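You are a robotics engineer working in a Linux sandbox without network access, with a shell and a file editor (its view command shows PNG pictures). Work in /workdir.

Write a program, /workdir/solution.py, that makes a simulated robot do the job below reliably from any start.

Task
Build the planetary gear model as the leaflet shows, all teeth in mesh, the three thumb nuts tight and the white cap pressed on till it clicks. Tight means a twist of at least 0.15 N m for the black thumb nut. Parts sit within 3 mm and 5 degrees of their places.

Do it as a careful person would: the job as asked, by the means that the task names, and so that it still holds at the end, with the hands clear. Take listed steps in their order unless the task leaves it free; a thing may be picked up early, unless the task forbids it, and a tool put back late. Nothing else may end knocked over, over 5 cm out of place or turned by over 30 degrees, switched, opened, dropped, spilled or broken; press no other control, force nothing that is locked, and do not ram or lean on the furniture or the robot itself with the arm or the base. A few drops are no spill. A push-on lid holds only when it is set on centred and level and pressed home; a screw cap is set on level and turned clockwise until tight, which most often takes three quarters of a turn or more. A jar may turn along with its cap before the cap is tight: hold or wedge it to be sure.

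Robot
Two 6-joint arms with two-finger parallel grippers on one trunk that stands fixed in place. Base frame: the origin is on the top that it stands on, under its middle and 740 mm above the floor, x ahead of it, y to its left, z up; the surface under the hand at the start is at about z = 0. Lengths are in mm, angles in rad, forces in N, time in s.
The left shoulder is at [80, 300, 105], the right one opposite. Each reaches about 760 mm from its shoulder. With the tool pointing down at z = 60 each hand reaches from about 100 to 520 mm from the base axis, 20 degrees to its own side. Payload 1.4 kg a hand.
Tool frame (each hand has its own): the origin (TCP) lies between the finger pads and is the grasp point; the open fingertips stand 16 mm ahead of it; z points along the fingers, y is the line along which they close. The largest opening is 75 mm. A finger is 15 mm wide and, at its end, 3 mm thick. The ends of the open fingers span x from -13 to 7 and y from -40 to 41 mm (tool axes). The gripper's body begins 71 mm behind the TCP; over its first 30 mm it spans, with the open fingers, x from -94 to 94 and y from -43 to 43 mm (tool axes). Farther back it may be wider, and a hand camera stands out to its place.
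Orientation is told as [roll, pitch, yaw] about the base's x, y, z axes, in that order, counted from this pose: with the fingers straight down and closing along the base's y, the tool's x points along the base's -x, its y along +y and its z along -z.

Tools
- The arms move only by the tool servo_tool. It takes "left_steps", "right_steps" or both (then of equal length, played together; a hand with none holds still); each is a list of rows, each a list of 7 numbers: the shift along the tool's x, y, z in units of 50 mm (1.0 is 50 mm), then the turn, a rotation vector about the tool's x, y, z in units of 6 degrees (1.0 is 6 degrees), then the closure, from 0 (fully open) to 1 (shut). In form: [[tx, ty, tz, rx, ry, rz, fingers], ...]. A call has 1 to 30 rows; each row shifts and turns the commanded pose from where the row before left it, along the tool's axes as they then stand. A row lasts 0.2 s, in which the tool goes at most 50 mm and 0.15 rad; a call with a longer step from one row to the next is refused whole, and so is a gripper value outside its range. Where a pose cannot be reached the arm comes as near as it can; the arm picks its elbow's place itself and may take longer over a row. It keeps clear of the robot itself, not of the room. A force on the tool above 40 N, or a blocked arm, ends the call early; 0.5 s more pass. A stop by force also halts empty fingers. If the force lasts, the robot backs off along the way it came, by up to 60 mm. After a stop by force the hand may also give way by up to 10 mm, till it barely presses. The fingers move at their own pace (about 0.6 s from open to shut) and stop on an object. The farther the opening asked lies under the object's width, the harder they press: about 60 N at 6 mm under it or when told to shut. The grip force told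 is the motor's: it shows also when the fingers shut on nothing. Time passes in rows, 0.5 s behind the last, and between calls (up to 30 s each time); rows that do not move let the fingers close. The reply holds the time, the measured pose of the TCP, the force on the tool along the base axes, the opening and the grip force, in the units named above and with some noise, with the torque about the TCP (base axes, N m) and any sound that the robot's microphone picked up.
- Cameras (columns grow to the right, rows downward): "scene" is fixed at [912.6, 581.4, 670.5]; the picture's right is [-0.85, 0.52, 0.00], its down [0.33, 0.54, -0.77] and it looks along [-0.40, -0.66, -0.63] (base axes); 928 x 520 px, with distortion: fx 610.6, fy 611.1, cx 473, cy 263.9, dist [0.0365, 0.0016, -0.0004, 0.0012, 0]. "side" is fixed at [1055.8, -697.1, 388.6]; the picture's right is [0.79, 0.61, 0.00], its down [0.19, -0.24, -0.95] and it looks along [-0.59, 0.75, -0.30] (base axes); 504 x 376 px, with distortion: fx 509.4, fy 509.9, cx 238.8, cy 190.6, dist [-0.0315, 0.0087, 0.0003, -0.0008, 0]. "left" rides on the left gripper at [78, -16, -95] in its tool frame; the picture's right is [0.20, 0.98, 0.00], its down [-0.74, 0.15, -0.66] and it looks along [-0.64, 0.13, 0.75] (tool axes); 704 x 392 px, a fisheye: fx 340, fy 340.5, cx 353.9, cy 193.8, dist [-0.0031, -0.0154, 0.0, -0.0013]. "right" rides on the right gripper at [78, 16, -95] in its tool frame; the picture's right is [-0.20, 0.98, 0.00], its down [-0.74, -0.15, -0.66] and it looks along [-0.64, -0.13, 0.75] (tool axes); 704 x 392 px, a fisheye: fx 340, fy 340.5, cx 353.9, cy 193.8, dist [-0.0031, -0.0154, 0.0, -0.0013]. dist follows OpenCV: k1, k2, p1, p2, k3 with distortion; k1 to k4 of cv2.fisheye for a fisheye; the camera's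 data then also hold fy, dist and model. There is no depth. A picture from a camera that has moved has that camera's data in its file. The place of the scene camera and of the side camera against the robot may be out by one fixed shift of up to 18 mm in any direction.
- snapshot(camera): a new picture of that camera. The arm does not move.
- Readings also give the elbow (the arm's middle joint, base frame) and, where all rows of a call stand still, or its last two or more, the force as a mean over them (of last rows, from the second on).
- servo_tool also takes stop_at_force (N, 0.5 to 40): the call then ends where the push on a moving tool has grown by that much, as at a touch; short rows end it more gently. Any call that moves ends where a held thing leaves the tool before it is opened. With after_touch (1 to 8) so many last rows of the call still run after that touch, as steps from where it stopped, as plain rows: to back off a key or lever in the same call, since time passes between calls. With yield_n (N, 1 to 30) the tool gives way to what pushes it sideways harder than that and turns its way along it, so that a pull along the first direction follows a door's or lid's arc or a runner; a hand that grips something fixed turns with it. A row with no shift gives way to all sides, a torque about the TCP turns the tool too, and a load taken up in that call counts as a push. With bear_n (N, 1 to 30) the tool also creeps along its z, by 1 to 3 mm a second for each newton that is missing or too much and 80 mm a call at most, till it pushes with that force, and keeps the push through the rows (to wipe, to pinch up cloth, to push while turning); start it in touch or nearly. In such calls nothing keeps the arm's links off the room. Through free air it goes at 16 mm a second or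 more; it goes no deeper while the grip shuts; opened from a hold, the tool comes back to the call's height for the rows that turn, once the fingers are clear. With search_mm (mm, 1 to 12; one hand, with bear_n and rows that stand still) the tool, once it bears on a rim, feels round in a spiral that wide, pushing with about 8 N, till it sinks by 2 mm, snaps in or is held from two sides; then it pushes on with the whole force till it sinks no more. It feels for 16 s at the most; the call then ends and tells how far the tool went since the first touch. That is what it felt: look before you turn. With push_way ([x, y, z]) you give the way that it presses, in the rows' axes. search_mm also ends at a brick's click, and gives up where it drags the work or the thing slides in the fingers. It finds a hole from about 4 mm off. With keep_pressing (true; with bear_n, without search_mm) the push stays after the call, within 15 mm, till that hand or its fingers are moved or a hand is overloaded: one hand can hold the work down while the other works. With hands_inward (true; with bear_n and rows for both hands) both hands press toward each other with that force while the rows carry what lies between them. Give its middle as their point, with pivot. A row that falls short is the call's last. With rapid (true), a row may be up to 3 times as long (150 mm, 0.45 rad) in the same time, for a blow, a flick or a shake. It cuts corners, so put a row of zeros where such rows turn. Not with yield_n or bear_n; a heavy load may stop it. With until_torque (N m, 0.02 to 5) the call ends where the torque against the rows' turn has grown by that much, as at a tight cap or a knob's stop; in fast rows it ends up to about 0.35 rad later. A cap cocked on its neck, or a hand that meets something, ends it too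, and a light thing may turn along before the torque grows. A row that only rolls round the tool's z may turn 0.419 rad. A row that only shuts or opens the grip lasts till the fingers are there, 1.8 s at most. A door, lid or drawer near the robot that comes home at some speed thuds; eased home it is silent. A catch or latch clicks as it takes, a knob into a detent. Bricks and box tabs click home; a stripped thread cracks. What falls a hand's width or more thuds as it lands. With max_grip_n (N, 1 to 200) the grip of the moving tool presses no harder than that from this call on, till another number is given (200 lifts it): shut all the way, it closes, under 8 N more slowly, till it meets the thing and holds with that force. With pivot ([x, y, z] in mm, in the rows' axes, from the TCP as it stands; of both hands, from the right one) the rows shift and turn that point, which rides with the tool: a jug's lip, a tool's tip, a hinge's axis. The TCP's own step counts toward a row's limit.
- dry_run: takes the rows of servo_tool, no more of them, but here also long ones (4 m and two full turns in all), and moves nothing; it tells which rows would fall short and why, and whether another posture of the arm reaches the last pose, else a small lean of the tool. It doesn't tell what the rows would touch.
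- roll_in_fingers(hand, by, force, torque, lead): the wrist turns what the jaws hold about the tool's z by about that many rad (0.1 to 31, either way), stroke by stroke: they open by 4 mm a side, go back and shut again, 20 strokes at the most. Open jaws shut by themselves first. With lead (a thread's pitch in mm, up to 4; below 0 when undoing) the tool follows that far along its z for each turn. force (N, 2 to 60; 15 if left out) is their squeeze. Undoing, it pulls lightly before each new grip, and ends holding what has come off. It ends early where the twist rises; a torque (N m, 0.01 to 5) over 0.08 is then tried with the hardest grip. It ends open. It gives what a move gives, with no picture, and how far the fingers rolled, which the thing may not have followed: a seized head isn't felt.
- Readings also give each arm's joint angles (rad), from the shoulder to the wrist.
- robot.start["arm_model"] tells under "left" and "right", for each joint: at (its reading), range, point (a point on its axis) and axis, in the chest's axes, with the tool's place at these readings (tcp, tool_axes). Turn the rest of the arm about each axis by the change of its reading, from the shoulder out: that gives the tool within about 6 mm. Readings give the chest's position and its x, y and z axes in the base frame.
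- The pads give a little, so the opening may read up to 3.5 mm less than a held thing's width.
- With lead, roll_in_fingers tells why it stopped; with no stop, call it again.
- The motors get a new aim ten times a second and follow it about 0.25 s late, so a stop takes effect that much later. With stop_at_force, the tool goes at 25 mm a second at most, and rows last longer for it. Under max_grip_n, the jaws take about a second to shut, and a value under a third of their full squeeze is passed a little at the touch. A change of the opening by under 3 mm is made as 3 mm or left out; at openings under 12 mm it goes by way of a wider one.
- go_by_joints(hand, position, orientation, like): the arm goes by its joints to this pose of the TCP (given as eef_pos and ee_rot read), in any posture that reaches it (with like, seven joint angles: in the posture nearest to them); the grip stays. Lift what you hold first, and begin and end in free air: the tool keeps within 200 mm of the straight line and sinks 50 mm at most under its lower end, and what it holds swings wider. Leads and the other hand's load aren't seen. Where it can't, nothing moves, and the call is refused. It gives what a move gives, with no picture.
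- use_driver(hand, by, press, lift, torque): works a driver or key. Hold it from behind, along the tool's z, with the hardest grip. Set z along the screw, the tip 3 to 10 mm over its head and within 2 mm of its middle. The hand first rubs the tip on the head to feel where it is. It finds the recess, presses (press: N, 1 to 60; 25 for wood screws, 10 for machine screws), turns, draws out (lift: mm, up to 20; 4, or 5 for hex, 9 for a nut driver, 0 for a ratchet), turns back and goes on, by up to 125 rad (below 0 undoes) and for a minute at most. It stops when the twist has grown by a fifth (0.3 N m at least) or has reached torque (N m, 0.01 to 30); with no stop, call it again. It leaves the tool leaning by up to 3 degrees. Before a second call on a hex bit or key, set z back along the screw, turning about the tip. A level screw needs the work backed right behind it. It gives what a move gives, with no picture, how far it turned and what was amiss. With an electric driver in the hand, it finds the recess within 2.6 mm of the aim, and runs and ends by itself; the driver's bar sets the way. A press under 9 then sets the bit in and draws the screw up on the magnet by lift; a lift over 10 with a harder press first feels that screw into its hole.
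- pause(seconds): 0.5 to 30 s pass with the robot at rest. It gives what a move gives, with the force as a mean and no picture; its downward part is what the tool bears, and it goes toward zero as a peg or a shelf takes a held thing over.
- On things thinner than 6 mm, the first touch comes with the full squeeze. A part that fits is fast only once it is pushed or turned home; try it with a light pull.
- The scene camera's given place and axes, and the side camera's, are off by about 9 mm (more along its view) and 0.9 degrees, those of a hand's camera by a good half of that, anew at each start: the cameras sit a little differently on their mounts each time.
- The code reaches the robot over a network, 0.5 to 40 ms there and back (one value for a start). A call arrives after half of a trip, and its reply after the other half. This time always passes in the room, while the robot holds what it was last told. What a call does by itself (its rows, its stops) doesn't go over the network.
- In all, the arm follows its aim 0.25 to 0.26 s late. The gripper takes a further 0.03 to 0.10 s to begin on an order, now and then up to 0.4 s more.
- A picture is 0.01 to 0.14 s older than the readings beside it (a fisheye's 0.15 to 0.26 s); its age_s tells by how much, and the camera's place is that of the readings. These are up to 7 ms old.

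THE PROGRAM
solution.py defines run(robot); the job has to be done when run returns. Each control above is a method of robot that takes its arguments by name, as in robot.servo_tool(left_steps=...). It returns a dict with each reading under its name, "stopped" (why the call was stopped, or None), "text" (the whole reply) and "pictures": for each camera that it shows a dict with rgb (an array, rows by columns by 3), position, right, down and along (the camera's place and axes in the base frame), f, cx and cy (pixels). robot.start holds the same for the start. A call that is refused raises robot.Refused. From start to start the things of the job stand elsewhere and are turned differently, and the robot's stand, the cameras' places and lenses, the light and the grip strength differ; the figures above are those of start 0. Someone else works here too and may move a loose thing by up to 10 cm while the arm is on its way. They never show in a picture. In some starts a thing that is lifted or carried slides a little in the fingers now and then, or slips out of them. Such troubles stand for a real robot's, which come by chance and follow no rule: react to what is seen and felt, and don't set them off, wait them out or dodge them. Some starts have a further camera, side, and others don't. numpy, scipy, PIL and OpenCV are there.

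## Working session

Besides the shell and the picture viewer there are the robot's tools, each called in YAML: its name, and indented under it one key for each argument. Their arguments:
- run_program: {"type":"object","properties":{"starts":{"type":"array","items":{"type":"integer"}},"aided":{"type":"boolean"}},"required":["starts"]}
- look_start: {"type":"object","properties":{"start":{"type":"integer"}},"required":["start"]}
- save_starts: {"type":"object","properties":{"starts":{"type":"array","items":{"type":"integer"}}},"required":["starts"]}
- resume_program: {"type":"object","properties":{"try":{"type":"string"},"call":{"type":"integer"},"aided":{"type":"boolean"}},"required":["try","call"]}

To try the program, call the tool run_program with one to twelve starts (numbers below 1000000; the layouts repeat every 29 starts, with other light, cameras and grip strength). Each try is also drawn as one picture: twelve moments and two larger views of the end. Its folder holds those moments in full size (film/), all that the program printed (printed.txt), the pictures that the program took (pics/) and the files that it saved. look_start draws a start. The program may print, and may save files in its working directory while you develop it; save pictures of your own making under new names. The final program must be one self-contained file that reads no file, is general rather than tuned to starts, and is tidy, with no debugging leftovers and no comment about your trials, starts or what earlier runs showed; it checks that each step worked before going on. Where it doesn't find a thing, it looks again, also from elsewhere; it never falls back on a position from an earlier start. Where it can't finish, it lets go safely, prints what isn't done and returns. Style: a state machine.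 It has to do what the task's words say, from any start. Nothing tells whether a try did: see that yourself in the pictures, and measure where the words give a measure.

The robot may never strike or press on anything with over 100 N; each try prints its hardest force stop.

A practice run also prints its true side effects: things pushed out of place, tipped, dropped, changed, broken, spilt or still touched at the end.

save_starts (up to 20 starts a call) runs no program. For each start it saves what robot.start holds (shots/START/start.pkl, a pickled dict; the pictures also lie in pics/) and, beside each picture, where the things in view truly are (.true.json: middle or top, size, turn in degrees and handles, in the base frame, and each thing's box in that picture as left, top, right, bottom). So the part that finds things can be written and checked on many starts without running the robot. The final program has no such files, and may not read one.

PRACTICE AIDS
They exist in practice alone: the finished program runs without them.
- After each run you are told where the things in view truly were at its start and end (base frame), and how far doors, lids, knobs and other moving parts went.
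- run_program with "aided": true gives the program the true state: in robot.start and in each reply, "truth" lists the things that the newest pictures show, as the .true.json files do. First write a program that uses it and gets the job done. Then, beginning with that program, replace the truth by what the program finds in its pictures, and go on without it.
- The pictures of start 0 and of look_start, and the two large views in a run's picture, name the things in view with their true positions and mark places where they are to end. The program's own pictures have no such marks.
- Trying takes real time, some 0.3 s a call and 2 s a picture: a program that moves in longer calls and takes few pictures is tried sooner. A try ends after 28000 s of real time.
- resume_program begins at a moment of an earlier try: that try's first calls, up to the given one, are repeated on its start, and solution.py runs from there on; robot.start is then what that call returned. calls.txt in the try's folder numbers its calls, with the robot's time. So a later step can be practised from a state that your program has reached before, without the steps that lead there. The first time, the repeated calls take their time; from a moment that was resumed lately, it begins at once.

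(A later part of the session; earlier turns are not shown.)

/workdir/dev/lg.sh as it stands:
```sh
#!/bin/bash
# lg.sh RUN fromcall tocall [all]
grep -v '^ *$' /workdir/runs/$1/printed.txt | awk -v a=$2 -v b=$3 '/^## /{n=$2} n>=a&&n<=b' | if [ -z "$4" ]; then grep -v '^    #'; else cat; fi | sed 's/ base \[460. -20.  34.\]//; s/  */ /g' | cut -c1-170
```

```bash
cd /workdir; dev/lg.sh 020_start9 50 420 | cut -c1-175 | head -150
```

```text
## 57 find_part carrier [0 0] t=90 real=112
## 60 take_part carrier [0 0] t=94 real=119
 settle True 3 [-0.34 -0.29 0.26] [-0.65 -0.84 0.97] q2 2.12
## 71 carry_part carrier [0 0] t=106 real=136
 => 74 off [ 1.53 -3.79 80.68] tip [-0.9 0.83] yaw -1.0 F [-1.4 2.8 -2. ] w 12.9 TRUE [-10. -4.] z 78.6 yaw 89.0 tilt 1
## 74 line_up carrier [0 0] t=111 real=145
 => 77 off [-2.29 -0.02 62.15] tip [ 0.7 -0.62] yaw -0.5 F [ 1.1 -1.2 -0.3] w 12.9 TRUE [-14. 0.] z 60.6 yaw 90.0 tilt 1
 settle True 1 [ 0.51 0.41 -2.49] [-0.74 -0.08 0.42] q2 0.77
## 78 pass_gate carrier [0 0] t=115 real=152
 => 83 off [-0.68 0.8 43.26] tip [ 1.7 -2.23] yaw -0.4 F [-2.6 1.9 -2.5] w 12.9 TRUE [-12. 1.] z 39.6 yaw 90.0 tilt 3
## 83 line_up carrier [0 0] t=120 real=160
 settle True 5 [ 0.13 0.28 -2.15] [-0.91 -0.77 -0.06] q2 0.87
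 => 90 off [-0.22 -0.92 42.04] tip [ 0.56 -0.77] yaw 0.1 F [-5.7 5.3 -3.3] w 12.9 TRUE [-11. -1.] z 40.6 yaw 90.0 tilt 1
 settle False 12 [ 0.18 0.52 -3.11] [-0.84 -0.94 0.1 ] q2 0.87
 => 104 off [-0.26 -0.73 42.52] tip [ 0.81 -0.74] yaw -0.1 F [-2.2 1.7 -1.6] w 12.9 TRUE [-11. -1.] z 40.6 yaw 90.0 tilt 1
 settle True 1 [ 0.09 0.12 -2.92] [-0.97 -1.06 0.05] q2 0.87
 => 107 off [-0.05 -0.87 42.64] tip [ 0.75 -0.73] yaw -0.1 F [-4.2 4.7 -2.5] w 12.9 TRUE [-11. -1.] z 40.6 yaw 90.0 tilt 1
 settle True 5 [ 0.12 -0.36 -3.27] [-0.95 -1.19 -0.09] q2 0.86
 => 114 off [ 0.22 0.5 42.52] tip [ 0.87 -0.79] yaw 0.1 F [ 2.2 -2.4 1.4] w 12.9 TRUE [-11. 0.] z 40.6 yaw 90.0 tilt 1
## 114 pass_gate carrier [0 0] t=146 real=206
 => 119 off [-0.58 0.3 29.22] tip [ 1.61 -1.63] yaw -0.0 F [-5.4 4.8 -2.3] w 12.9 TRUE [-11. 0.] z 26.6 yaw 90.0 tilt 2
## 119 push_home carrier [0 0] t=151 real=217
 => 124 off [-0.21 0.59 20.97] tip [0.05 0.25] yaw -0.2 F [0.7 0.6 0. ] w 12.9 TRUE [-12. 1.] z 20.6 yaw 90.0 tilt 0
## 124 let_go carrier [0 0] t=157 real=241
## 128 choose_job carrier [0 0] t=162 real=247
## 128 find_part thumb nut [-45. 0.] t=162 real=247
## 131 take_part thumb nut [-45. 0.] t=166 real=253
 settle True 5 [-0.85 -0.07 0.06] [ 0.12 -0.48 -1.32] q2 1.10
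## 144 carry_part thumb nut [-45. 0.] t=180 real=271
 => 147 off [-7.41 0.04 56.13] tip [ 0.24 -0.14] yaw -0.6 F [-3.7 2.2 -0.7] w 22.4 TRUE [-7. -0.] z 55.6 yaw 58.0 tilt 0
## 147 line_up thumb nut [-45. 0.] t=185 real=280
 => 150 off [-2.87 -0.47 49.22] tip [-0.11 -0.05] yaw 0.1 F [-3.1 2.4 0.1] w 22.4 TRUE [-3. -1.] z 48.6 yaw 58.0 tilt 1
 settle True 3 [-0.7 -0.13 -4.04] [ 0.02 -0.79 -2.32] q2 1.13
 => 155 off [ 2.54 1.35 43.28] tip [0.66 0.37] yaw 2.5 F [-0.3 2. 0.1] w 22.4 TRUE [3. 1.] z 42.6 yaw 61.0 tilt 1
 settle True 4 [ 0.04 0.53 -3.61] [-0.89 -0.21 0.46] q2 1.13
 => 161 off [ 0.17 -1.39 43.38] tip [-0.31 -0.47] yaw -0.6 F [-1.1 0.5 -0.5] w 22.4 TRUE [ 0. -2.] z 42.6 yaw 57.0 tilt 1
 settle True 8 [-0.23 0.75 -3.85] [-0.67 -0.17 0.02] q2 1.13
 => 171 off [ 0.93 -0.59 43.6 ] tip [-0.29 -0.43] yaw 0.1 F [-0.5 0.5 -0.2] w 22.4 TRUE [ 1. -1.] z 43.6 yaw 58.0 tilt 1
## 171 pass_gate thumb nut [-45. 0.] t=205 real=318
 => 176 off [ 0.56 -0.22 38.68] tip [ 0.13 -0.94] yaw 0.0 F [-1.6 1.2 -2.1] w 22.4 TRUE [ 1. -1.] z 38.6 yaw 58.0 tilt 0
## 176 line_up thumb nut [-45. 0.] t=210 real=333
 settle True 2 [-0.57 0.53 -2.89] [-0.82 -0.06 -0.13] q2 1.13
 => 180 off [ 0.57 -0.52 42.35] tip [-0.07 -0.4 ] yaw 0.1 F [ 2.4 -1.8 1. ] w 22.4 TRUE [ 1. -1.] z 41.6 yaw 58.0 tilt 1
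## 180 pass_gate thumb nut [-45. 0.] t=213 real=339
 => 185 off [ 0.06 -0.25 38.41] tip [ 0.36 -0.98] yaw 0.2 F [ 0. -0.1 0.3] w 22.4 TRUE [ 0. -1.] z 38.6 yaw 58.0 tilt 0
## 185 line_up thumb nut [-45. 0.] t=218 real=353
 settle True 3 [-0.5 0.53 -5.3 ] [-0.64 -0.69 -1.61] q2 1.13
 => 190 off [ 0.06 0.08 44.76] tip [ 0.33 -0.21] yaw 1.5 F [ 1.8 -1.6 0.4] w 22.4 TRUE [ 0. -0.] z 44.6 yaw 60.0 tilt 1
## 190 pass_gate thumb nut [-45. 0.] t=222 real=361
 => 195 off [-0.53 0.48 32.91] tip [ 0.69 -0.66] yaw 1.6 F [ 0.6 -0.4 -1.1] w 22.4 TRUE [ 0. -0.] z 32.6 yaw 60.0 tilt 0
## 195 push_home thumb nut [-45. 0.] t=227 real=381
 => 200 off [-0.55 0.48 32.9 ] tip [ 0.52 -0.71] yaw 1.2 F [-0.5 1.6 -1.5] w 22.4 TRUE [ 0. -0.] z 32.6 yaw 59.0 tilt 0
## 200 screw_nut thumb nut [-45. 0.] t=233 real=413
half 38.0 6
 settle True 1 [-0.1 0.86 -0.53] [0.25 0.4 0.57] q2 1.51
 0 back [ 0.01 1.08 -3.6 ] [0.6 0.71 0.6 ] turn [1.19 0.04 0.55] [-0.2 0.03 -1.25] M [-0.04 -0.01 0.12] F [-3.9 2.2 0.6] w 23.2 7.5 tot 75 
 settle True 1 [-0.09 -1.3 -1.89] [ 0.37 -0.33 0.82] q2 1.51
 1 back [-2.2 1.28 -2.91] [0.81 0.65 0.81] turn [ 1.34 -0.04 0.63] [-0.22 -0.01 -1.24] M [-0.03 0.02 0.13] F [-2. 1.1 0.1] w 23.2 6.5 tot 150 
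 2 back [0.21 0.78 1.09] [0.47 0.58 0.98] turn [1.16 0.46 0.45] [-0.06 0.17 -1.06] M [-0.06 -0.01 0.08] F [-6.3 3.6 -1.7] w 23.2 7.1 tot 224 
 3 back [-1.14 0.59 -0.98] [0.71 0.84 0.94] turn [ 0.9 -0.14 0.29] [-0.04 0.19 -1.03] M [-0.09 -0.03 0.12] F [-4.6 1.4 0.4] w 23.0 7.2 tot 299 
 4 back [1.18 0.32 0.23] [0.61 0.58 0.87] turn [0.92 0.51 0.36] [-0.23 -0.06 -1.17] M [-0.02 -0.01 0.12] F [-1.6 0.4 -0.8] w 23.5 9.2 tot 374 
 5 back [ 0.46 -0.89 -0.04] [0.62 0.63 0.97] turn [1.12 0.07 0.04] [-0.38 0.01 -1.05] M [-0.04 -0.01 0.11] F [-2.3 2.1 -0.2] w 23.0 6.8 tot 449 
 6 back [-0.83 1.07 0.23] [0.78 0.69 1.02] turn [0.93 0.67 0.27] [-0.05 -0. -1.23] M [-0.01 -0.09 0.08] F [-3.9 1.1 -0.3] w 23.2 7.1 tot 524 
 7 back [ 1.57 -1.59 1.04] [0.61 0.41 1.04] turn [ 1.2 -0.5 0.13] [-0.09 -0.12 -1.05] M [-0.02 -0.04 0.09] F [-3.7 -0.1 -0.1] w 23.5 7.2 tot 599 
 M [-0.09 0. 0.12] TRUE [ 0. -0.] z 30.6 yaw -165.0 tilt 0
 8 back [-0.12 0.64 -0.35] [0.57 0.78 1.13] turn [0.86 0.21 0.04] [ 0.08 0.12 -0.8 ] M [-0.03 0. 0.12] F [-2.4 0.8 0.1] w 23.2 7.0 tot 674 
 9 back [-0.04 0.19 -0.09] [0.81 0.63 0.87] turn [1.05 0.47 0.15] [ 0.04 0.33 -0.68] M [-0.05 -0.01 0.15] F [-4. 1.2 -0.8] w 23.5 7.2 tot 749 
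 10 back [0.55 0.33 0.16] [0.65 0.59 1.09] turn [1.24 0.54 0.49] [-0.09 0.25 -0.82] M [-0.04 -0.02 0.15] F [-3.3 1.4 0.1] w 23.2 7.3 tot 825 
 11 back [-1.65 1.57 -1.23] [0.91 0.76 0.89] turn [0.76 1.06 0.16] [-0.02 0.16 -1.14] M [-0.06 0.02 0.12] F [-1.8 -0.1 -0.6] w 23.0 7.2 tot 899 
 12 back [ 1.08 -0.66 0.02] [0.6 0.56 0.95] turn [1.05 0.03 0.01] [-0.11 -0.02 -0.98] M [-0.05 0.04 0.1 ] F [-2.8 0.4 0.3] w 23.5 8.1 tot 974 
 13 back [-1.42 -0.38 0.37] [0.92 0.83 1.11] turn [ 1.1 -0. 0.19] [-0.16 0.11 -1.37] M [-0.04 0.01 0.1 ] F [-3.9 1.8 0.5] w 23.0 8.1 tot 1049 
 14 back [ 0.12 -0.35 -0.85] [0.88 0.76 0.84] turn [0.77 0.14 0.26] [ 0.05 0.06 -0.89] M [-0.04 0.03 0.09] F [-3.9 1.6 -0.4] w 23.2 6.4 tot 1124 
 15 back [ 0.29 0.86 -0.18] [0.83 0.69 1.01] turn [1.03 0.25 0.56] [ 0.15 0.19 -1.09] M [-0.06 -0.01 0.1 ] F [-5. 0.7 -0.9] w 23.2 12.5 tot 1199 
 M [-0.06 -0.01 0.14] TRUE [ 0. -0.] z 29.6 yaw -30.0 tilt 0
 16 back [ 0.49 -0.49 1.02] [0.82 0.62 1.03] turn [ 0.92 -0.07 0.21] [ 0.1 -0.14 -1.24] M [ 0. -0.04 0.16] F [-2.5 0.2 -0.9] w 23.2 6.3 tot 1274 
 17 back [-0.94 0.34 -0.8 ] [0.89 0.79 1.17] turn [0.89 0.38 0.07] [ 0.36 0.04 -1.06] M [-0.02 0.04 0.15] F [-3.6 -0.5 -0.2] w 23.2 8.5 tot 1349 
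 18 back [ 0.51 -0.76 0.82] [0.82 0.8 1.09] turn [0.88 0.44 0.05] [ 0.02 -0.05 -1.21] M [-0.03 0.02 0.11] F [-3.2 1.6 -0.8] w 23.2 7.3 tot 1424 
 19 back [ 0.51 -0.39 0.77] [0.8 0.65 0.93] turn [1.07 0.03 0.42] [-0.12 0.15 -1.04] M [-0.08 -0.03 0.16] F [-5.2 1.7 0.1] w 23.0 7.2 tot 1499 
 20 back [-1.26 2.01 -0.73] [0.88 0.82 1.06] turn [1.12 0.07 0.64] [ 0.12 0.01 -1.11] M [-0.05 0.04 0.13] F [-3.1 1.5 0. ] w 23.5 8.9 tot 1573 
 21 back [ 1.52 -0.99 0.55] [0.79 0.64 0.92] turn [ 1.09 -0.02 0.23] [-0.16 -0.13 -1.12] M [-0.03 0.03 0.09] F [-2.5 0.3 -0.3] w 23.0 7.0 tot 1648 
 22 back [-0.8 0.84 -0.09] [0.88 0.79 1.01] turn [0.81 0.69 0.43] [ 0.04 -0.01 -1.23] M [-0.02 -0.01 0.13] F [-2.9 0.2 0.4] w 23.2 6.2 tot 1723 
 23 back [-0.46 -0. -1. ] [0.97 0.82 0.87] turn [0.9 0.65 0.46] [-0.06 -0.07 -0.99] M [-0.07 -0.03 0.11] F [-1.4 -0.1 0.2] w 23.5 6.9 tot 1798 
 M [-0.01 0.02 0.07] TRUE [ 0. -0.] z 27.6 yaw 105.0 tilt 0
 24 back [0.63 0.03 0.26] [1.03 0.66 1.1 ] turn [1.15 0.32 0.38] [ 0.11 0.28 -1.12] M [-0.08 -0.01 0.1 ] F [-5.2 3.9 -0.3] w 23.2 7.5 tot 1873 
 25 back [ 1.68 -1.99 1.31] [0.87 0.5 1.03] turn [ 1.14 -0.3 -0.03] [ 0.02 0.26 -1.29] M [-0.02 -0.04 0.14] F [-1.6 0. 0.3] w 23.5 6.9 tot 1948 
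 26 back [-0.73 0.63 -0.47] [0.88 0.8 1.21] turn [ 1.06 -0.13 0.39] [ 0.24 0.2 -0.92] M [-0.04 -0.03 0.1 ] F [-5.3 1.6 -0.6] w 23.2 7.2 tot 2023 
 27 back [-0.67 0.47 -0.14] [1. 0.69 1.12] turn [0.93 0.26 0.34] [ 0.09 0.27 -1.03] M [-0.02 -0.02 0.1 ] F [-2.8 0.2 0. ] w 23.0 7.0 tot 2098 
 28 back [ 0.97 -0.99 -0.8 ] [0.97 0.75 1.03] turn [1.05 0.18 0.17] [ 0.14 0.2 -0.89] M [-0.03 -0.04 0.12] F [-1.1 0.5 0.3] w 23.5 8.6 tot 2173 
 29 back [-2.08 0.9 -0.3 ] [1. 0.91 1.11] turn [ 1.05 -1.07 0.07] [-0.19 0.13 -1.53] M [-0.03 0. 0.14] F [-1.1 -0.4 -0.2] w 23.2 8.9 tot 2247 
 30 back [ 1.89 -0.73 1.57] [0.87 0.66 1.14] turn [ 0.68 -0.02 -0.6 ] [ 0.14 0.04 -1.27] M [-0.02 -0.08 0.16] F [-3.1 0.8 0.4] w 23.5 9.4 tot 2322 
 31 back [-1.7 0.72 -0.78] [1.12 0.82 0.83] turn [ 0.81 0.5 -0.07] [ 0.25 0.18 -1.65] M [-0.02 0.06 0.15] F [-1.5 0.5 0.4] w 23.5 9.0 tot 2396 
 M [-0.09 -0.05 0.14] TRUE [ 0. -0.] z 26.6 yaw 56.0 tilt 0
 32 back [ 0.04 -0.54 -0.77] [0.86 0.8 0.98] turn [ 0.29 1.37 -0.44] [ 0.41 0.07 -1.36] M [-0.03 -0.04 0.2 ] F [-2.9 0.4 -0.3] w 23.5 8.9 tot 2471 
 33 back [ 0.98 -0.58 1.27] [0.95 0.72 1.07] turn [0.21 2.29 0.04] [ 0.58 0.44 -1.15] M [-0.11 -0.01 0.18] F [-4. 0.3 0. ] w 23.5 9.2 tot 2546 
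 34 back [-0.97 1.2 -0.5 ] [0.95 0.99 0.85] turn [0.16 2.48 0.44] [ 0.57 0.29 -1.16] M [-0.08 -0.08 0.16] F [-4.6 2.4 -0.1] w 23.5 9.4 tot 2621 
 35 back [-0.37 0.05 0.62] [1. 0.91 0.99] turn [0.14 1.19 0.1 ] [ 0.39 0.31 -1.47] M [-0.06 0. 0.21] F [-4.9 1.4 0. ] w 23.5 9.5 tot 2695 
 36 back [ 1.44 -1.3 -0.11] [1.1 0.68 0.96] turn [-0.03 2.55 -0.29] [ 0.62 0.36 -1.39] M [-0.03 0.01 0.17] F [-2.5 -0.1 0.5] w 23.5 8.4 tot 2770 
 37 back [-0.36 1.52 -1.12] [1.05 0.89 1. ] turn [0.23 1.9 0.08] [ 0.48 0.67 -1.09] M [-0.06 -0.04 0.18] F [-4. -0.7 -0.6] w 23.5 9.5 tot 2845 
 38 back [ 0.22 -1.64 0.38] [1. 0.68 1.03] turn [0.14 1.74 0.16] [ 0.38 0.39 -1.16] M [-0.05 0. 0.21] F [-1.4 -1. 0.4] w 23.5 9.6 tot 2920 
 39 back [-0.96 0.26 0.63] [1.12 0.81 1.07] turn [0.46 0.76 0.21] [ 0.3 0.41 -1.14] M [-0.05 -0.02 0.19] F [-2.6 0.9 -0.5] w 23.5 9.2 tot 2995 
 M [-0.08 -0.06 0.17] TRUE [ 0. -0.] z 26.6 yaw 54.0 tilt 0
 40 back [0.09 0.14 0.06] [1.1 0.93 1.15] turn [-0.07 3.72 -0.15] [ 0.7 0.61 -0.95] M [-0.05 -0.07 0.17] F [-3.1 0.6 0.9] w 23.5 9.1 tot 3070 
 41 back [ 0.86 -1.51 0.43] [0.97 0.73 0.71] turn [0.2 2.47 0.07] [ 0.58 0.56 -1.24] M [-0.11 0.01 0.17] F [-3.2 1.3 -1. ] w 23.5 9.3 tot 3144 
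 42 back [-0.52 0.9 -1.41] [1.17 0.83 0.9 ] turn [0.46 1.51 0.17] [ 0.56 0.43 -1.29] M [-0.07 -0.04 0.22] F [-3.2 1.5 0.2] w 23.5 9.3 tot 3219 
 43 back [-0.57 0.62 0.62] [1.06 0.89 0.91] turn [ 0.05 2.22 -0.02] [ 0.59 0.17 -1.39] M [-0.04 -0.04 0.2 ] F [-3.1 -0.2 -0.4] w 23.5 9.4 tot 3294 
 44 back [-0.12 0.74 -0.57] [1. 0.89 0.91] turn [0.53 0.86 0.23] [ 0.52 0.29 -1.48] M [-0.04 -0.08 0.16] F [-3.5 0. 0.4] w 23.5 9.1 tot 3368 
 45 back [ 0.44 -0.18 -0.18] [0.99 0.88 1.04] turn [ 0.26 1.89 -0.48] [ 0.57 0.47 -1.35] M [-0.04 -0.02 0.21] F [-3.7 0.9 -0.5] w 23.5 8.7 tot 3443 
 46 back [-0.21 0.2 0.72] [0.95 0.8 1.13] turn [0.36 1.57 0.22] [ 0.56 0.22 -1.41] M [-0.02 0. 0.2 ] F [-2.7 -0.4 -0.6] w 23.5 8.8 tot 3517 
 47 back [ 1.16 -0.99 0.3 ] [1.06 0.75 0.95] turn [ 0.22 1.61 -0.27] [ 0.6 0.16 -1.42] M [-0.06 0. 0.19] F [-1.6 0. 0. ] w 23.5 9.5 tot 3592 
 M [-0.09 0.02 0.2 ] TRUE [ 0. -0.] z 26.6 yaw 52.0 tilt 0
 48 back [-0.42 0.35 0.59] [1.06 0.95 0.89] turn [-0.12 3.4 0.4 ] [ 0.58 0.54 -1.27] M [-0.1 0. 0.19] F [-3.7 1.3 -0.3] w 23.5 8.4 tot 3667 
 49 back [ 0.67 0.02 -0.82] [0.92 0.85 1.08] turn [ 1.03 0.47 -0.26] [ 0.48 0.42 -1.36] M [-0.05 -0.07 0.18] F [-2.3 -0.1 -0.1] w 23.5 9.2 tot 3741 
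## 316 let_go thumb nut [-45. 0.] t=504 real=1392
## 320 choose_job thumb nut [-45. 0.] t=508 real=1398
## 320 find_part thumb nut [22.5 38.97] t=508 real=1398
## 323 take_part thumb nut [22.5 38.97] t=514 real=1404
 settle True 10 [-0.84 -0.19 -0.39] [ 0.75 1.09 -1.03] q2 1.23
## 341 carry_part thumb nut [22.5 38.97] t=532 real=1428
 => 344 off [-3.84 -1.15 60.47] tip [-0.25 0.58] yaw 0.2 F [-0.2 -0.1 1.1] w 22.7 TRUE [-4.5 -0.97] z 60.6 yaw 60.0 tilt 1
## 344 line_up thumb nut [22.5 38.97] t=537 real=1435
 => 347 off [-0.79 -2.43 53.63] tip [-0.8 0.67] yaw -0.2 F [-0.3 -1. 0.6] w 22.7 TRUE [-1.5 -2.97] z 53.6 yaw 60.0 tilt 2
 settle True 3 [ 0.12 -0.4 -2.89] [-0.74 0.11 0.85] q2 0.96
 => 352 off [-0.04 -0.09 42.23] tip [-0.54 -0.52] yaw -0.8 F [ 2.2 -1.5 0.2] w 22.7 TRUE [-0.5 0.03] z 42.6 yaw 59.0 tilt 1
## 352 pass_gate thumb nut [22.5 38.97] t=543 real=1447
 => 357 off [ 0.27 0.12 32.26] tip [ 0.42 -0.7 ] yaw -0.8 F [-2.4 1.2 -2.1] w 22.7 TRUE [-0.5 0.03] z 32.6 yaw 61.0 tilt 0
## 357 push_home thumb nut [22.5 38.97] t=548 real=1465
 => 362 off [ 0.04 0.14 32.78] tip [-0.51 0.09] yaw -0.8 F [ 6.3 -4.2 2.9] w 22.7 TRUE [-0.5 0.03] z 32.6 yaw 62.0 tilt 0
## 362 screw_nut thumb nut [22.5 38.97] t=554 real=1500
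half 38.0 6
 settle True 1 [-1.89 0.57 1.79] [-0.04 0.34 2.3 ] q2 1.34
 0 back [-2.02 1.17 -5.34] [0.86 1.09 0.87] turn [ 0.8 -0.88 1.06] [ 0.13 0.28 -0.92] M [-0.02 0.03 0.11] F [-5.8 1.3 0.1] w 23.0 9.1 tot 75 
 1 back [-0.57 1.17 -2.28] [1.09 1.01 1.07] turn [0.65 0.09 0.13] [ 0.29 -0.15 -1.2 ] M [-0.06 -0.02 0.13] F [-2.3 -0.1 0.9] w 23.0 6.6 tot 150 
 2 back [-1.17 1.32 -1.76] [1.05 1.19 1.01] turn [ 1.09 -0.02 0.24] [ 0.04 0.15 -1.19] M [-0.04 -0.06 0.14] F [-5. 0.7 0.1] w 23.5 6.9 tot 225 
 3 back [1.23 0.38 1.42] [0.99 0.91 0.85] turn [0.9 0.79 0.28] [ 0.35 0.17 -1.05] M [-0.01 0.02 0.12] F [-4.1 0.4 0.2] w 23.0 7.8 tot 300 
 4 back [-1.76 0.4 -0.83] [1.03 1.13 0.83] turn [ 0.89 0.74 -0.06] [ 0.23 0.2 -1.05] M [0.01 0.01 0.11] F [-1.6 0.5 0.1] w 23.2 7.0 tot 375 
 5 back [ 1.55 -1.04 1. ] [0.9 1.01 1.1 ] turn [ 0.91 0.52 -0.15] [ 0.34 0.15 -1.09] M [-0.09 0.05 0.12] F [-4. 0.9 -0.5] w 23.0 12.3 tot 450 
 6 back [-0.91 0.49 0.17] [0.98 1.09 1.06] turn [ 0.64 0.93 -0.13] [ 0.02 -0.11 -1.01] M [-0.02 -0.01 0.11] F [ 0.1 -0.2 0.3] w 23.2 6.6 tot 524 
 7 back [ 0.88 -0.36 -0.25] [0.94 0.93 0.96] turn [ 0.66 0.52 -0.39] [ 0.14 0.09 -0.97] M [ 0.01 -0.01 0.16] F [-1.2 0.6 -0.7] w 23.5 7.4 tot 600 
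 M [ 0.01 -0.05 0.1 ] TRUE [-0.5 0.03] z 30.6 yaw -165.0 tilt 0
 8 back [-0.66 0.05 0.06] [0.95 1.13 1.03] turn [0.57 0.15 0.16] [ 0.14 0.03 -0.99] M [-0.03 0.01 0.09] F [-3.2 0.4 -0.1] w 23.2 7.7 tot 675 
 9 back [-0.77 -0.57 -0.7 ] [1. 1.15 0.98] turn [ 0.87 -0.11 0.24] [ 0.33 0.17 -1.19] M [-0.02 -0.01 0.14] F [-5.3 0.4 0.3] w 23.2 5.8 tot 749 
 10 back [ 1.71 -0.69 0.75] [0.92 1.07 0.88] turn [ 1.02 0. -0.11] [ 0.11 0.4 -0.93] M [-0.05 -0.01 0.09] F [-5.7 1.4 -0.3] w 23.5 8.2 tot 824 
 11 back [-0.98 0.97 0.41] [0.93 1.12 1.09] turn [0.91 0.75 0.31] [ 0.31 0.17 -1. ] M [-0.03 0.01 0.11] F [-1.1 -0.8 0. ] w 23.0 7.6 tot 899 
 12 back [ 0.87 -0.54 -0.63] [0.87 0.98 1.1 ] turn [ 1.01 0.51 -0.16] [ 0.32 0.31 -1.05] M [-0.02 0. 0.11] F [-2. -0.1 -0.6] w 23.2 6.7 tot 974 
 13 back [ 0.1 -0.46 -1.14] [1.09 1.15 0.95] turn [0.77 0.45 0.03] [ 0.32 0.36 -1.01] M [-0.06 0.02 0.13] F [-1.2 0.7 -0.8] w 23.0 12.6 tot 1049 
 14 back [-0.59 1.04 1.15] [0.92 1.26 1.11] turn [1.18 0.6 0.28] [ 0.36 0.52 -1.15] M [-0.05 -0.01 0.13] F [-2.6 0.6 -0.3] w 23.2 6.7 tot 1124 
 15 back [-1. 0.79 -0.82] [1.03 1.27 1.19] turn [1.28 0.39 0.08] [ 0.27 0.31 -1.18] M [-0.04 -0.03 0.13] F [-4.1 0.3 0.9] w 23.5 8.0 tot 1199 
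 M [-0.07 -0.06 0.1 ] TRUE [-0.5 0.03] z 29.6 yaw -31.0 tilt 0
 16 back [ 1.2 -0.94 0.37] [1.06 0.96 1.22] turn [ 1.14 -0.18 -0.3 ] [ 0.22 0.47 -1.05] M [-0.1 -0.02 0.14] F [-2.1 1.1 0. ] w 23.2 7.9 tot 1274 
 17 back [-0.34 0.63 0.35] [1.14 1.26 0.96] turn [ 0.99 -0.01 0.06] [ 0.16 0.5 -0.78] M [-0.05 -0.05 0.13] F [-5.5 1.4 -0.1] w 23.2 5.7 tot 1349 
```

```bash
cd /workdir; for r in 020_start9 020_start10; do echo $r; dev/lg.sh $r 0 900 | awk '/^##|half|^ \[/{print; next} /back/{ if($1>=28) {sub(/ back .* turn/," turn"); print}; k=$1; next} /^ M/{ if(k>=28) print}' | sed -n '/screw_nut/,$p' | grep -v 'line_up\|pass_gate\|choose\|take_part' | cut -c1-150 | tail -n +1 | awk -v r=$r '!(r=="020_start9" && NR<28)' ; done
```

```text
020_start9
## 316 let_go thumb nut [-45. 0.] t=504 real=1392
## 320 find_part thumb nut [22.5 38.97] t=508 real=1398
## 341 carry_part thumb nut [22.5 38.97] t=532 real=1428
## 357 push_home thumb nut [22.5 38.97] t=548 real=1465
## 362 screw_nut thumb nut [22.5 38.97] t=554 real=1500
half 38.0 6
 28 turn [ 0.78 -0.07 -0.08] [ 0.27 0.33 -1.21] M [-0.01 -0.07 0.07] F [-2.1 -0.3 -0.4] w 23.2 7.4 tot 2173 
 29 turn [0.31 0.68 0.12] [ 0.45 0.52 -1.38] M [-0.08 0. 0.21] F [-4.8 1.8 0.3] w 23.0 12.3 tot 2248 
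 30 turn [-0.17 1.88 -0.05] [ 0.51 0.89 -0.94] M [-0.06 -0.06 0.18] F [-3.7 0.5 0.4] w 23.5 7.4 tot 2323 
 31 turn [-0.55 2.76 -0.48] [ 0.61 0.71 -1.35] M [-0.02 -0.02 0.2 ] F [-1.3 0.2 -0.1] w 23.2 8.1 tot 2398 
 M [-0.03 -0.1 0.17] TRUE [0.5 0.03] z 26.6 yaw 56.0 tilt 0
 32 turn [-0.81 2.8 0.05] [ 0.76 0.72 -1.11] M [-0.09 -0.09 0.19] F [-3.4 -0.7 0.5] w 23.2 8.2 tot 2473 
 33 turn [-0.82 2.7 -0.49] [ 0.66 0.68 -1.16] M [-0.04 -0.03 0.23] F [-2.9 -0.8 -0.6] w 23.0 12.4 tot 2547 
 M [-0.04 -0.19 0.21] TRUE [0.5 0.03] z 26.6 yaw 56.0 tilt 0 base [460. -19. 34.]
 34 turn [-1.44 4.82 0. ] [ 0.82 1.1 -0.77] M [-0.01 -0.08 0.17] F [-3.2 0.4 0.2] w 23.2 7.8 tot 2623 
 M [-0.01 -0.12 0.19] TRUE [0.5 0.03] z 26.6 yaw 56.0 tilt 0
## 447 let_go thumb nut [22.5 38.97] t=746 real=2151
## 451 find_part thumb nut [ 22.5 -38.97] t=750 real=2157
## 474 carry_part thumb nut [ 22.5 -38.97] t=776 real=2187
## 506 push_home thumb nut [ 22.5 -38.97] t=808 real=2287
## 511 screw_nut thumb nut [ 22.5 -38.97] t=814 real=2321
half 38.0 6
 28 turn [ 0.9 0.45 -0.09] [ 0.4 0.74 -0.99] M [-0.04 -0.03 0.14] F [-6.4 2.7 0.6] w 23.2 6.6 tot 2173 
 29 turn [ 0.21 2.35 -0.45] [ 0.79 1.11 -1.13] M [-0.03 -0.07 0.21] F [-3.7 1.5 -1.3] w 23.2 6.8 tot 2247 
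 30 turn [0.42 1.35 0.05] [ 0.66 0.79 -1.48] M [-0.08 -0.02 0.24] F [-5.7 2. 0.1] w 23.0 12.0 tot 2322 
 M [-0.03 0.05 0.21] TRUE [-0.5 -0.03] z 26.6 yaw 43.0 tilt 0
 31 turn [ 0.72 0.52 -0.36] [ 0.68 1.27 -0.96] M [-0.05 -0.01 0.14] F [-6.6 3.1 -0.9] w 23.2 7.6 tot 2397 
 M [-0.07 -0.05 0.1 ] TRUE [-0.5 -0.03] z 26.6 yaw 43.0 tilt 0
## 594 let_go thumb nut [ 22.5 -38.97] t=991 real=2945
## 598 tidy_up thumb nut [ 22.5 -38.97] t=995 real=2952
020_start10
## 158 screw_nut thumb nut [ 22.5 -38.97] t=196 real=327
half 38.0 5
 28 turn [-0.03 -0.56 -0.52] [-0.62 0.18 -1.45] M [-0.02 0.02 0.12] F [-3.1 1.4 1. ] w 23.0 10.7 tot 2166 
 29 turn [ 0.04 2.05 -0.42] [-0.38 0.21 -1.41] M [-0.03 -0.03 0.21] F [-3.7 0.6 0.3] w 23.0 13.6 tot 2241 
 30 turn [ 0.11 0.61 -0. ] [-0.78 0.37 -1.62] M [-0.01 -0.05 0.2 ] F [-4.4 2. -2.4] w 23.4 12.7 tot 2315 
 31 turn [ 0.53 0.7 -0. ] [-0.48 0.4 -1.53] M [-0.02 -0.05 0.22] F [-8.5 4.6 -0.9] w 23.4 11.9 tot 2390 
 M [ 0. -0.05 0.18] TRUE [-0.5 -0.03] z 26.6 yaw 57.0 tilt 0
 32 turn [ 0.6 -0.33 0.4 ] [-0.74 0.18 -1.57] M [-0.03 0.03 0.18] F [-5.4 3.1 -1.2] w 23.0 15.3 tot 2464 
 33 turn [-0.57 3.02 -2.89] [-0.1 0.78 -1.29] M [-0.05 -0.02 0.24] F [-9.6 4.6 -4.8] w 23.0 11.3 tot 2539 
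 M [ 0. -0.13 0.2 ] TRUE [-0.5 -0.03] z 28.6 yaw 50.0 tilt 1 base [460. -19. 35.]
 34 turn [ 0.27 0.9 -0.62] [-0.46 0.26 -1.97] M [-0.05 0.03 0.32] F [-2.5 1.3 -0.9] w 23.0 13.3 tot 2613 
 M [-0.03 0.04 0.23] TRUE [-0.5 -0.03] z 26.6 yaw 46.0 tilt 0
## 249 let_go thumb nut [ 22.5 -38.97] t=378 real=1040
## 253 find_part thumb nut [22.5 38.97] t=382 real=1046
## 268 carry_part thumb nut [22.5 38.97] t=400 real=1069
## 299 push_home thumb nut [22.5 38.97] t=430 real=1143
## 304 screw_nut thumb nut [22.5 38.97] t=436 real=1173
half 38.0 5
 28 turn [ 0.23 -0.98 -0.14] [-1.07 0.33 -1.61] M [-0.04 0.06 0.14] F [-1.6 0.6 -0.4] w 23.0 13.3 tot 2159 
 29 turn [ 0.37 -2.24 0.3 ] [-1.11 0.32 -1.8 ] M [-0.02 0.02 0.11] F [-4.6 1.5 -1.3] w 23.0 10.6 tot 2234 
 30 turn [-0.94 0.89 -0.28] [-0.9 0.43 -1.9 ] M [-0.07 -0.02 0.3 ] F [-3.1 0.3 -0.1] w 23.0 10.4 tot 2308 
 M [-0.05 -0.02 0.22] TRUE [ 0.5 -0.97] z 26.6 yaw 35.0 tilt 0 base [460. -19. 34.]
 31 turn [-3.39 -0.92 -6.09] [-0.73 1.52 -1.38] M [ 0.02 -0.05 0.11] F [-2.8 1.8 -0.9] w 22.0 0.1 tot 2382 
 M [ 0.04 -0.07 0.11] TRUE [0.5 0.03] z 26.6 yaw 35.0 tilt 0
## 428 let_go thumb nut [22.5 38.97] t=643 real=1974
## 432 find_part thumb nut [-45. 0.] t=647 real=1979
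## 452 carry_part thumb nut [-45. 0.] t=670 real=2003
## 484 push_home thumb nut [-45. 0.] t=701 real=2070
## 489 screw_nut thumb nut [-45. 0.] t=707 real=2097
half 38.0 5
 28 turn [0.87 0.17 0.13] [-1.16 0.56 -1.65] M [-0.01 0.07 0.11] F [-2.4 1.5 0.3] w 23.0 14.0 tot 2161 
 29 turn [ 1.27 -1.48 -0.01] [-1.36 0.37 -1.95] M [-0.02 0.05 0.24] F [-4.5 2.4 -1.1] w 23.0 13.1 tot 2235 
 M [-0.03 -0.07 0.2 ] TRUE [0. 1.] z 26.6 yaw 42.0 tilt 0
 30 turn [ 0.92 1.09 -0.08] [-0.77 0.69 -1.59] M [-0.06 0.02 0.21] F [-4. 1. -0.9] w 23.0 11.6 tot 2309 
 M [-0.04 -0.05 0.17] TRUE [0. 1.] z 26.6 yaw 41.0 tilt 0
## 567 let_go thumb nut [-45. 0.] t=869 real=2734
## 571 tidy_up thumb nut [-45. 0.] t=873 real=2741
```

```bash
cd /workdir; dev/lg.sh 020_start14 60 900 | grep -v '^ settle\|choose\|take_part' | cut -c1-150 | head -90
```

```text
## 70 carry_part bearing [-45. 0.] t=107 real=158
 => 73 off [-4.27 -0.62 54.47] tip [1.21 0.26] yaw 0.8 F [-0.8 -0.6 -1.1] w 26.6 TRUE [-4. -0.] z 53.6 yaw 121.0 tilt 1
## 73 line_up bearing [-45. 0.] t=112 real=167
 => 76 off [-1.06 0.45 47.29] tip [0.54 0.16] yaw 0.5 F [0.6 1.4 0.4] w 26.6 TRUE [-1. 1.] z 46.6 yaw 121.0 tilt 0
## 77 pass_gate bearing [-45. 0.] t=116 real=174
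 => 82 off [-1.38 -0.35 26.89] tip [2.21 1.88] yaw 1.0 F [-2.3 -1.3 -1.9] w 26.6 TRUE [-1. -0.] z 25.6 yaw 122.0 tilt 3
## 82 line_up bearing [-45. 0.] t=120 real=184
 => 91 off [ 0.1 0.63 22.3 ] tip [0.84 0.98] yaw 2.3 F [-1.5 -1.2 -1.2] w 26.6 TRUE [1. 1.] z 21.6 yaw 123.0 tilt 1
## 91 pass_gate bearing [-45. 0.] t=128 real=197
 => 96 off [-0.29 -0.04 19.07] tip [1.26 1.51] yaw 2.4 F [-2.5 -1.6 -3.5] w 26.6 TRUE [ 0. -0.] z 17.6 yaw 123.0 tilt 2
## 96 line_up bearing [-45. 0.] t=133 real=217
 => 110 off [ 0.79 0.38 25.89] tip [-0.38 -0.03] yaw 0.2 F [ 0.5 0.7 -0.9] w 26.6 TRUE [1. 1.] z 24.6 yaw 121.0 tilt 0
## 110 pass_gate bearing [-45. 0.] t=145 real=259
 => 115 off [-0.18 -0.36 19.18] tip [0.66 0.55] yaw 0.2 F [-2.1 -1. -1.6] w 26.6 TRUE [ 0. -0.] z 18.6 yaw 121.0 tilt 1
## 115 line_up bearing [-45. 0.] t=150 real=282
 => 124 off [-0.16 -0.25 24.27] tip [0.32 0.18] yaw -1.2 F [-3.3 -1.9 -1.8] w 26.6 TRUE [ 0. -0.] z 23.6 yaw 119.0 tilt 0
## 124 pass_gate bearing [-45. 0.] t=158 real=309
 => 129 off [-0.56 -0.52 19.21] tip [0.9 0.68] yaw -1.2 F [-1.8 -1.5 -2.4] w 26.6 TRUE [-1. -0.] z 18.6 yaw 119.0 tilt 1
## 129 line_up bearing [-45. 0.] t=163 real=332
 => 143 off [ 1.31 0.67 23.79] tip [ 0.73 -0.21] yaw -3.6 F [-3.1 -4. -3.4] w 26.6 TRUE [ 0. -0.] z 22.6 yaw 117.0 tilt 0 base [460. -20. 37.]
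## 143 pass_gate bearing [-45. 0.] t=175 real=398
 => 149 off [-0.55 0.58 17.92] tip [ 1.02 -1.03] yaw -3.7 F [-2.7 -2.8 -2.9] w 26.6 TRUE [ 0. -0.] z 19.6 yaw 117.0 tilt 1 base [460. -19. 37.]
## 149 push_home bearing [-45. 0.] t=183 real=441
 => 154 off [-0.62 -0.3 2.52] tip [0.39 0.44] yaw -1.6 F [-1.5 -0.8 -1.4] w 26.6 TRUE [ 0. -0.] z 1.6 yaw 119.0 tilt 0
## 154 let_go bearing [-45. 0.] t=189 real=480
## 158 find_part bearing [ 22.5 -38.97] t=194 real=487
## 172 carry_part bearing [ 22.5 -38.97] t=211 real=539
 => 175 off [-6.88 0.78 51.94] tip [ 1.56 -0.2 ] yaw -0.0 F [-2.7 -0.8 -1.5] w 26.9 TRUE [-7.5 0.97] z 50.6 yaw 120.0 tilt 2
## 175 line_up bearing [ 22.5 -38.97] t=216 real=548
## 180 pass_gate bearing [ 22.5 -38.97] t=221 real=558
 => 185 off [ 0.17 -0.87 26.1 ] tip [2.32 1.83] yaw -0.8 F [-4.6 -1.7 -2.4] w 26.9 TRUE [-0.5 -0.03] z 24.6 yaw 120.0 tilt 3
## 185 line_up bearing [ 22.5 -38.97] t=226 real=566
 => 199 off [ 0.44 0.04 27.11] tip [-0.55 0.01] yaw -1.0 F [-3.3 -2.5 -2.4] w 26.9 TRUE [0.5 0.97] z 26.6 yaw 120.0 tilt 1
## 199 pass_gate bearing [ 22.5 -38.97] t=238 real=592
 => 204 off [-0.4 -0.52 18.38] tip [0.15 0.22] yaw -1.0 F [-5.4 -3.4 -3.3] w 26.9 TRUE [-0.5 -0.03] z 17.6 yaw 120.0 tilt 0
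## 204 push_home bearing [ 22.5 -38.97] t=243 real=613
 => 209 off [-0.84 -0.38 2.38] tip [-0.06 0.56] yaw -1.1 F [-0.3 0.1 -0.2] w 26.9 TRUE [-0.5 -0.03] z 1.6 yaw 120.0 tilt 0
## 209 let_go bearing [ 22.5 -38.97] t=249 real=646
## 213 find_part bearing [22.5 38.97] t=254 real=653
## 226 carry_part bearing [22.5 38.97] t=271 real=701
 => 229 off [ 0.59 1.27 58.45] tip [-0.24 -0.49] yaw -0.3 F [4. 3.3 2.5] w 26.6 TRUE [0.5 2.03] z 57.6 yaw 134.0 tilt 0
## 229 line_up bearing [22.5 38.97] t=276 real=709
 => 232 off [-0.89 -0.13 45.88] tip [0.53 0.27] yaw -0.2 F [3.1 1.7 1. ] w 26.6 TRUE [-0.5 1.03] z 44.6 yaw 135.0 tilt 0
## 232 pass_gate bearing [22.5 38.97] t=279 real=715
 => 237 off [-1.2 -0.31 28.95] tip [1.94 1.46] yaw -0.1 F [-2.4 -2.4 -2.5] w 26.6 TRUE [-0.5 0.03] z 27.6 yaw 135.0 tilt 2
## 237 line_up bearing [22.5 38.97] t=284 real=723
 => 244 off [-0.52 0.76 23.91] tip [0.81 0.75] yaw 0.8 F [ 2.3 2.2 -0.5] w 26.6 TRUE [0.5 2.03] z 22.6 yaw 136.0 tilt 1
 => 250 off [ 0.08 0.3 24.26] tip [0.87 0.67] yaw -0.2 F [ 1.2 1.5 -0.2] w 26.6 TRUE [0.5 1.03] z 23.6 yaw 135.0 tilt 1
## 250 pass_gate bearing [22.5 38.97] t=295 real=742
 => 255 off [-0.47 -0.31 19.3 ] tip [1.46 1.21] yaw -0.2 F [-2.1 -1.7 -2. ] w 26.6 TRUE [-0.5 1.03] z 17.6 yaw 135.0 tilt 2
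## 255 line_up bearing [22.5 38.97] t=300 real=763
 => 269 off [-0.38 0.97 21.3 ] tip [1.24 1.22] yaw 0.5 F [ 0.3 0.3 -0.6] w 26.6 TRUE [0.5 2.03] z 21.6 yaw 135.0 tilt 1 base [460. -20. 35.]
 => 277 off [ 0.92 -0.34 26.02] tip [0.6 0.26] yaw -1.8 F [1.1 0.9 0.2] w 26.6 TRUE [1.5 1.03] z 24.6 yaw 133.0 tilt 0
 => 281 off [ 0.64 0.1 23.69] tip [0.74 0.75] yaw -1.2 F [ 0.8 0.7 -0.1] w 26.6 TRUE [1.5 1.03] z 22.6 yaw 134.0 tilt 1
## 281 pass_gate bearing [22.5 38.97] t=322 real=834
 => 286 off [-0.45 -0.32 18.92] tip [1.55 1.23] yaw -1.1 F [-0.8 -1.3 -1. ] w 26.6 TRUE [0.5 0.03] z 17.6 yaw 134.0 tilt 2 base [460. -19. 34.]
## 286 line_up bearing [22.5 38.97] t=328 real=854
 => 300 off [-1.46 -2.14 20.22] tip [0.54 1.27] yaw -2.8 F [-0.3 -0.5 -1.8] w 26.6 TRUE [-0.5 0.03] z 23.6 yaw 132.0 tilt 0 base [460. -20. 37.]
 => 310 off [-0.2 1.31 24.26] tip [-0.01 1.1 ] yaw -3.0 F [ 0. -0.2 -0.8] w 26.6 TRUE [0.5 2.03] z 27.6 yaw 132.0 tilt 1 base [460. -20. 37.]
 => 314 off [ 0.04 -0.48 24.27] tip [0.62 0.65] yaw -3.1 F [1.8 0.6 0.6] w 26.6 TRUE [1.5 0.03] z 27.6 yaw 131.0 tilt 1 base [460. -20. 37.]
## 314 pass_gate bearing [22.5 38.97] t=352 real=946
 => 319 off [-0.6 -0.54 19.32] tip [1.46 1. ] yaw -3.1 F [-3.3 -2.9 -2.9] w 26.6 TRUE [-0.5 0.03] z 22.6 yaw 132.0 tilt 1 base [460. -20. 37.]
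## 319 line_up bearing [22.5 38.97] t=358 real=968
 => 333 off [ 1.85 0.25 21.76] tip [1.48 1.52] yaw -0.9 F [-5.8 -3.9 -3.7] w 26.6 TRUE [2.5 1.03] z 24.6 yaw 134.0 tilt 1 base [460. -20. 37.]
 => 347 off [-0.96 -0.7 18.87] tip [0.32 0.18] yaw 0.4 F [ 1.8 1.9 -1.6] w 26.6 TRUE [0.5 0.03] z 21.6 yaw 135.0 tilt 2 base [460. -20. 37.]
r/dev/sol.py", line 1181, in line_up
 self.sight()
 ~~~~~~~~~~^^
 File "/workdir/dev/dv.py", line 60, in g2
 v=sight(b,*x,**k); T=inv(b.base)@b.arm.tool@b.held; print(' => %d off'%b.robot.n,b.offset(),'tip',T[:2,2]/DEG,'yaw %.1f'%(wrap(yaw_of(T)-b.yaw)/DEG),
 File "/workdir/dev/sol.py", line 1127, in sight
 raise Trouble("the plate does not show in the hand's picture")
sol.Trouble: the plate does not show in the hand's picture
END call 361 t=396 real=1134
```

```bash
cd /workdir; ls; ls src dev runs | head -120; wc -l src/*.py solution.py dev/dv.py
```

```text
dev
pics
runs
shots
solution.py
src
start0
dev:
__pycache__
ba.pkl
ba.py
build.sh
cal.py
cam.py
drift.py
dv.py
ex.py
fing.py
fing2.py
fit.py
kd.pkl
kfit.py
kid.py
kin.py
lab.py
lag.py
leaf1.py
lg.sh
mast.py
ov.py
pl.py
plot.py
pul.py
seq.py
sol.py
sol20.py
sv.py
view.py
zoom.py

runs:
003_start0
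004_start0
005_start0
005_start3
006_start0
007_start0
008_start0
008_start11
008_start5
009_start0
009_start1
009_start2
009_start3
010_start0
011_start0
012_start0
013_start0
014_start0
014_start1
014_start2
014_start3
014_start4
015_start2
015_start5
015_start6
016_start2
016_start5
016_start7
017_start2
018_start2
018_start7
019_start0
019_start1
019_start2
020_start10
020_start12
020_start13
020_start14
020_start15
020_start8
020_start9

src:
a_geometry.py
b_shapes.py
c_vision.py
d_arm.py
e_parts.py
f_builder.py
   86 src/a_geometry.py
  174 src/b_shapes.py
  212 src/c_vision.py
  314 src/d_arm.py
   68 src/e_parts.py
  381 src/f_builder.py
   44 solution.py
   89 dev/dv.py
 1368 total
```

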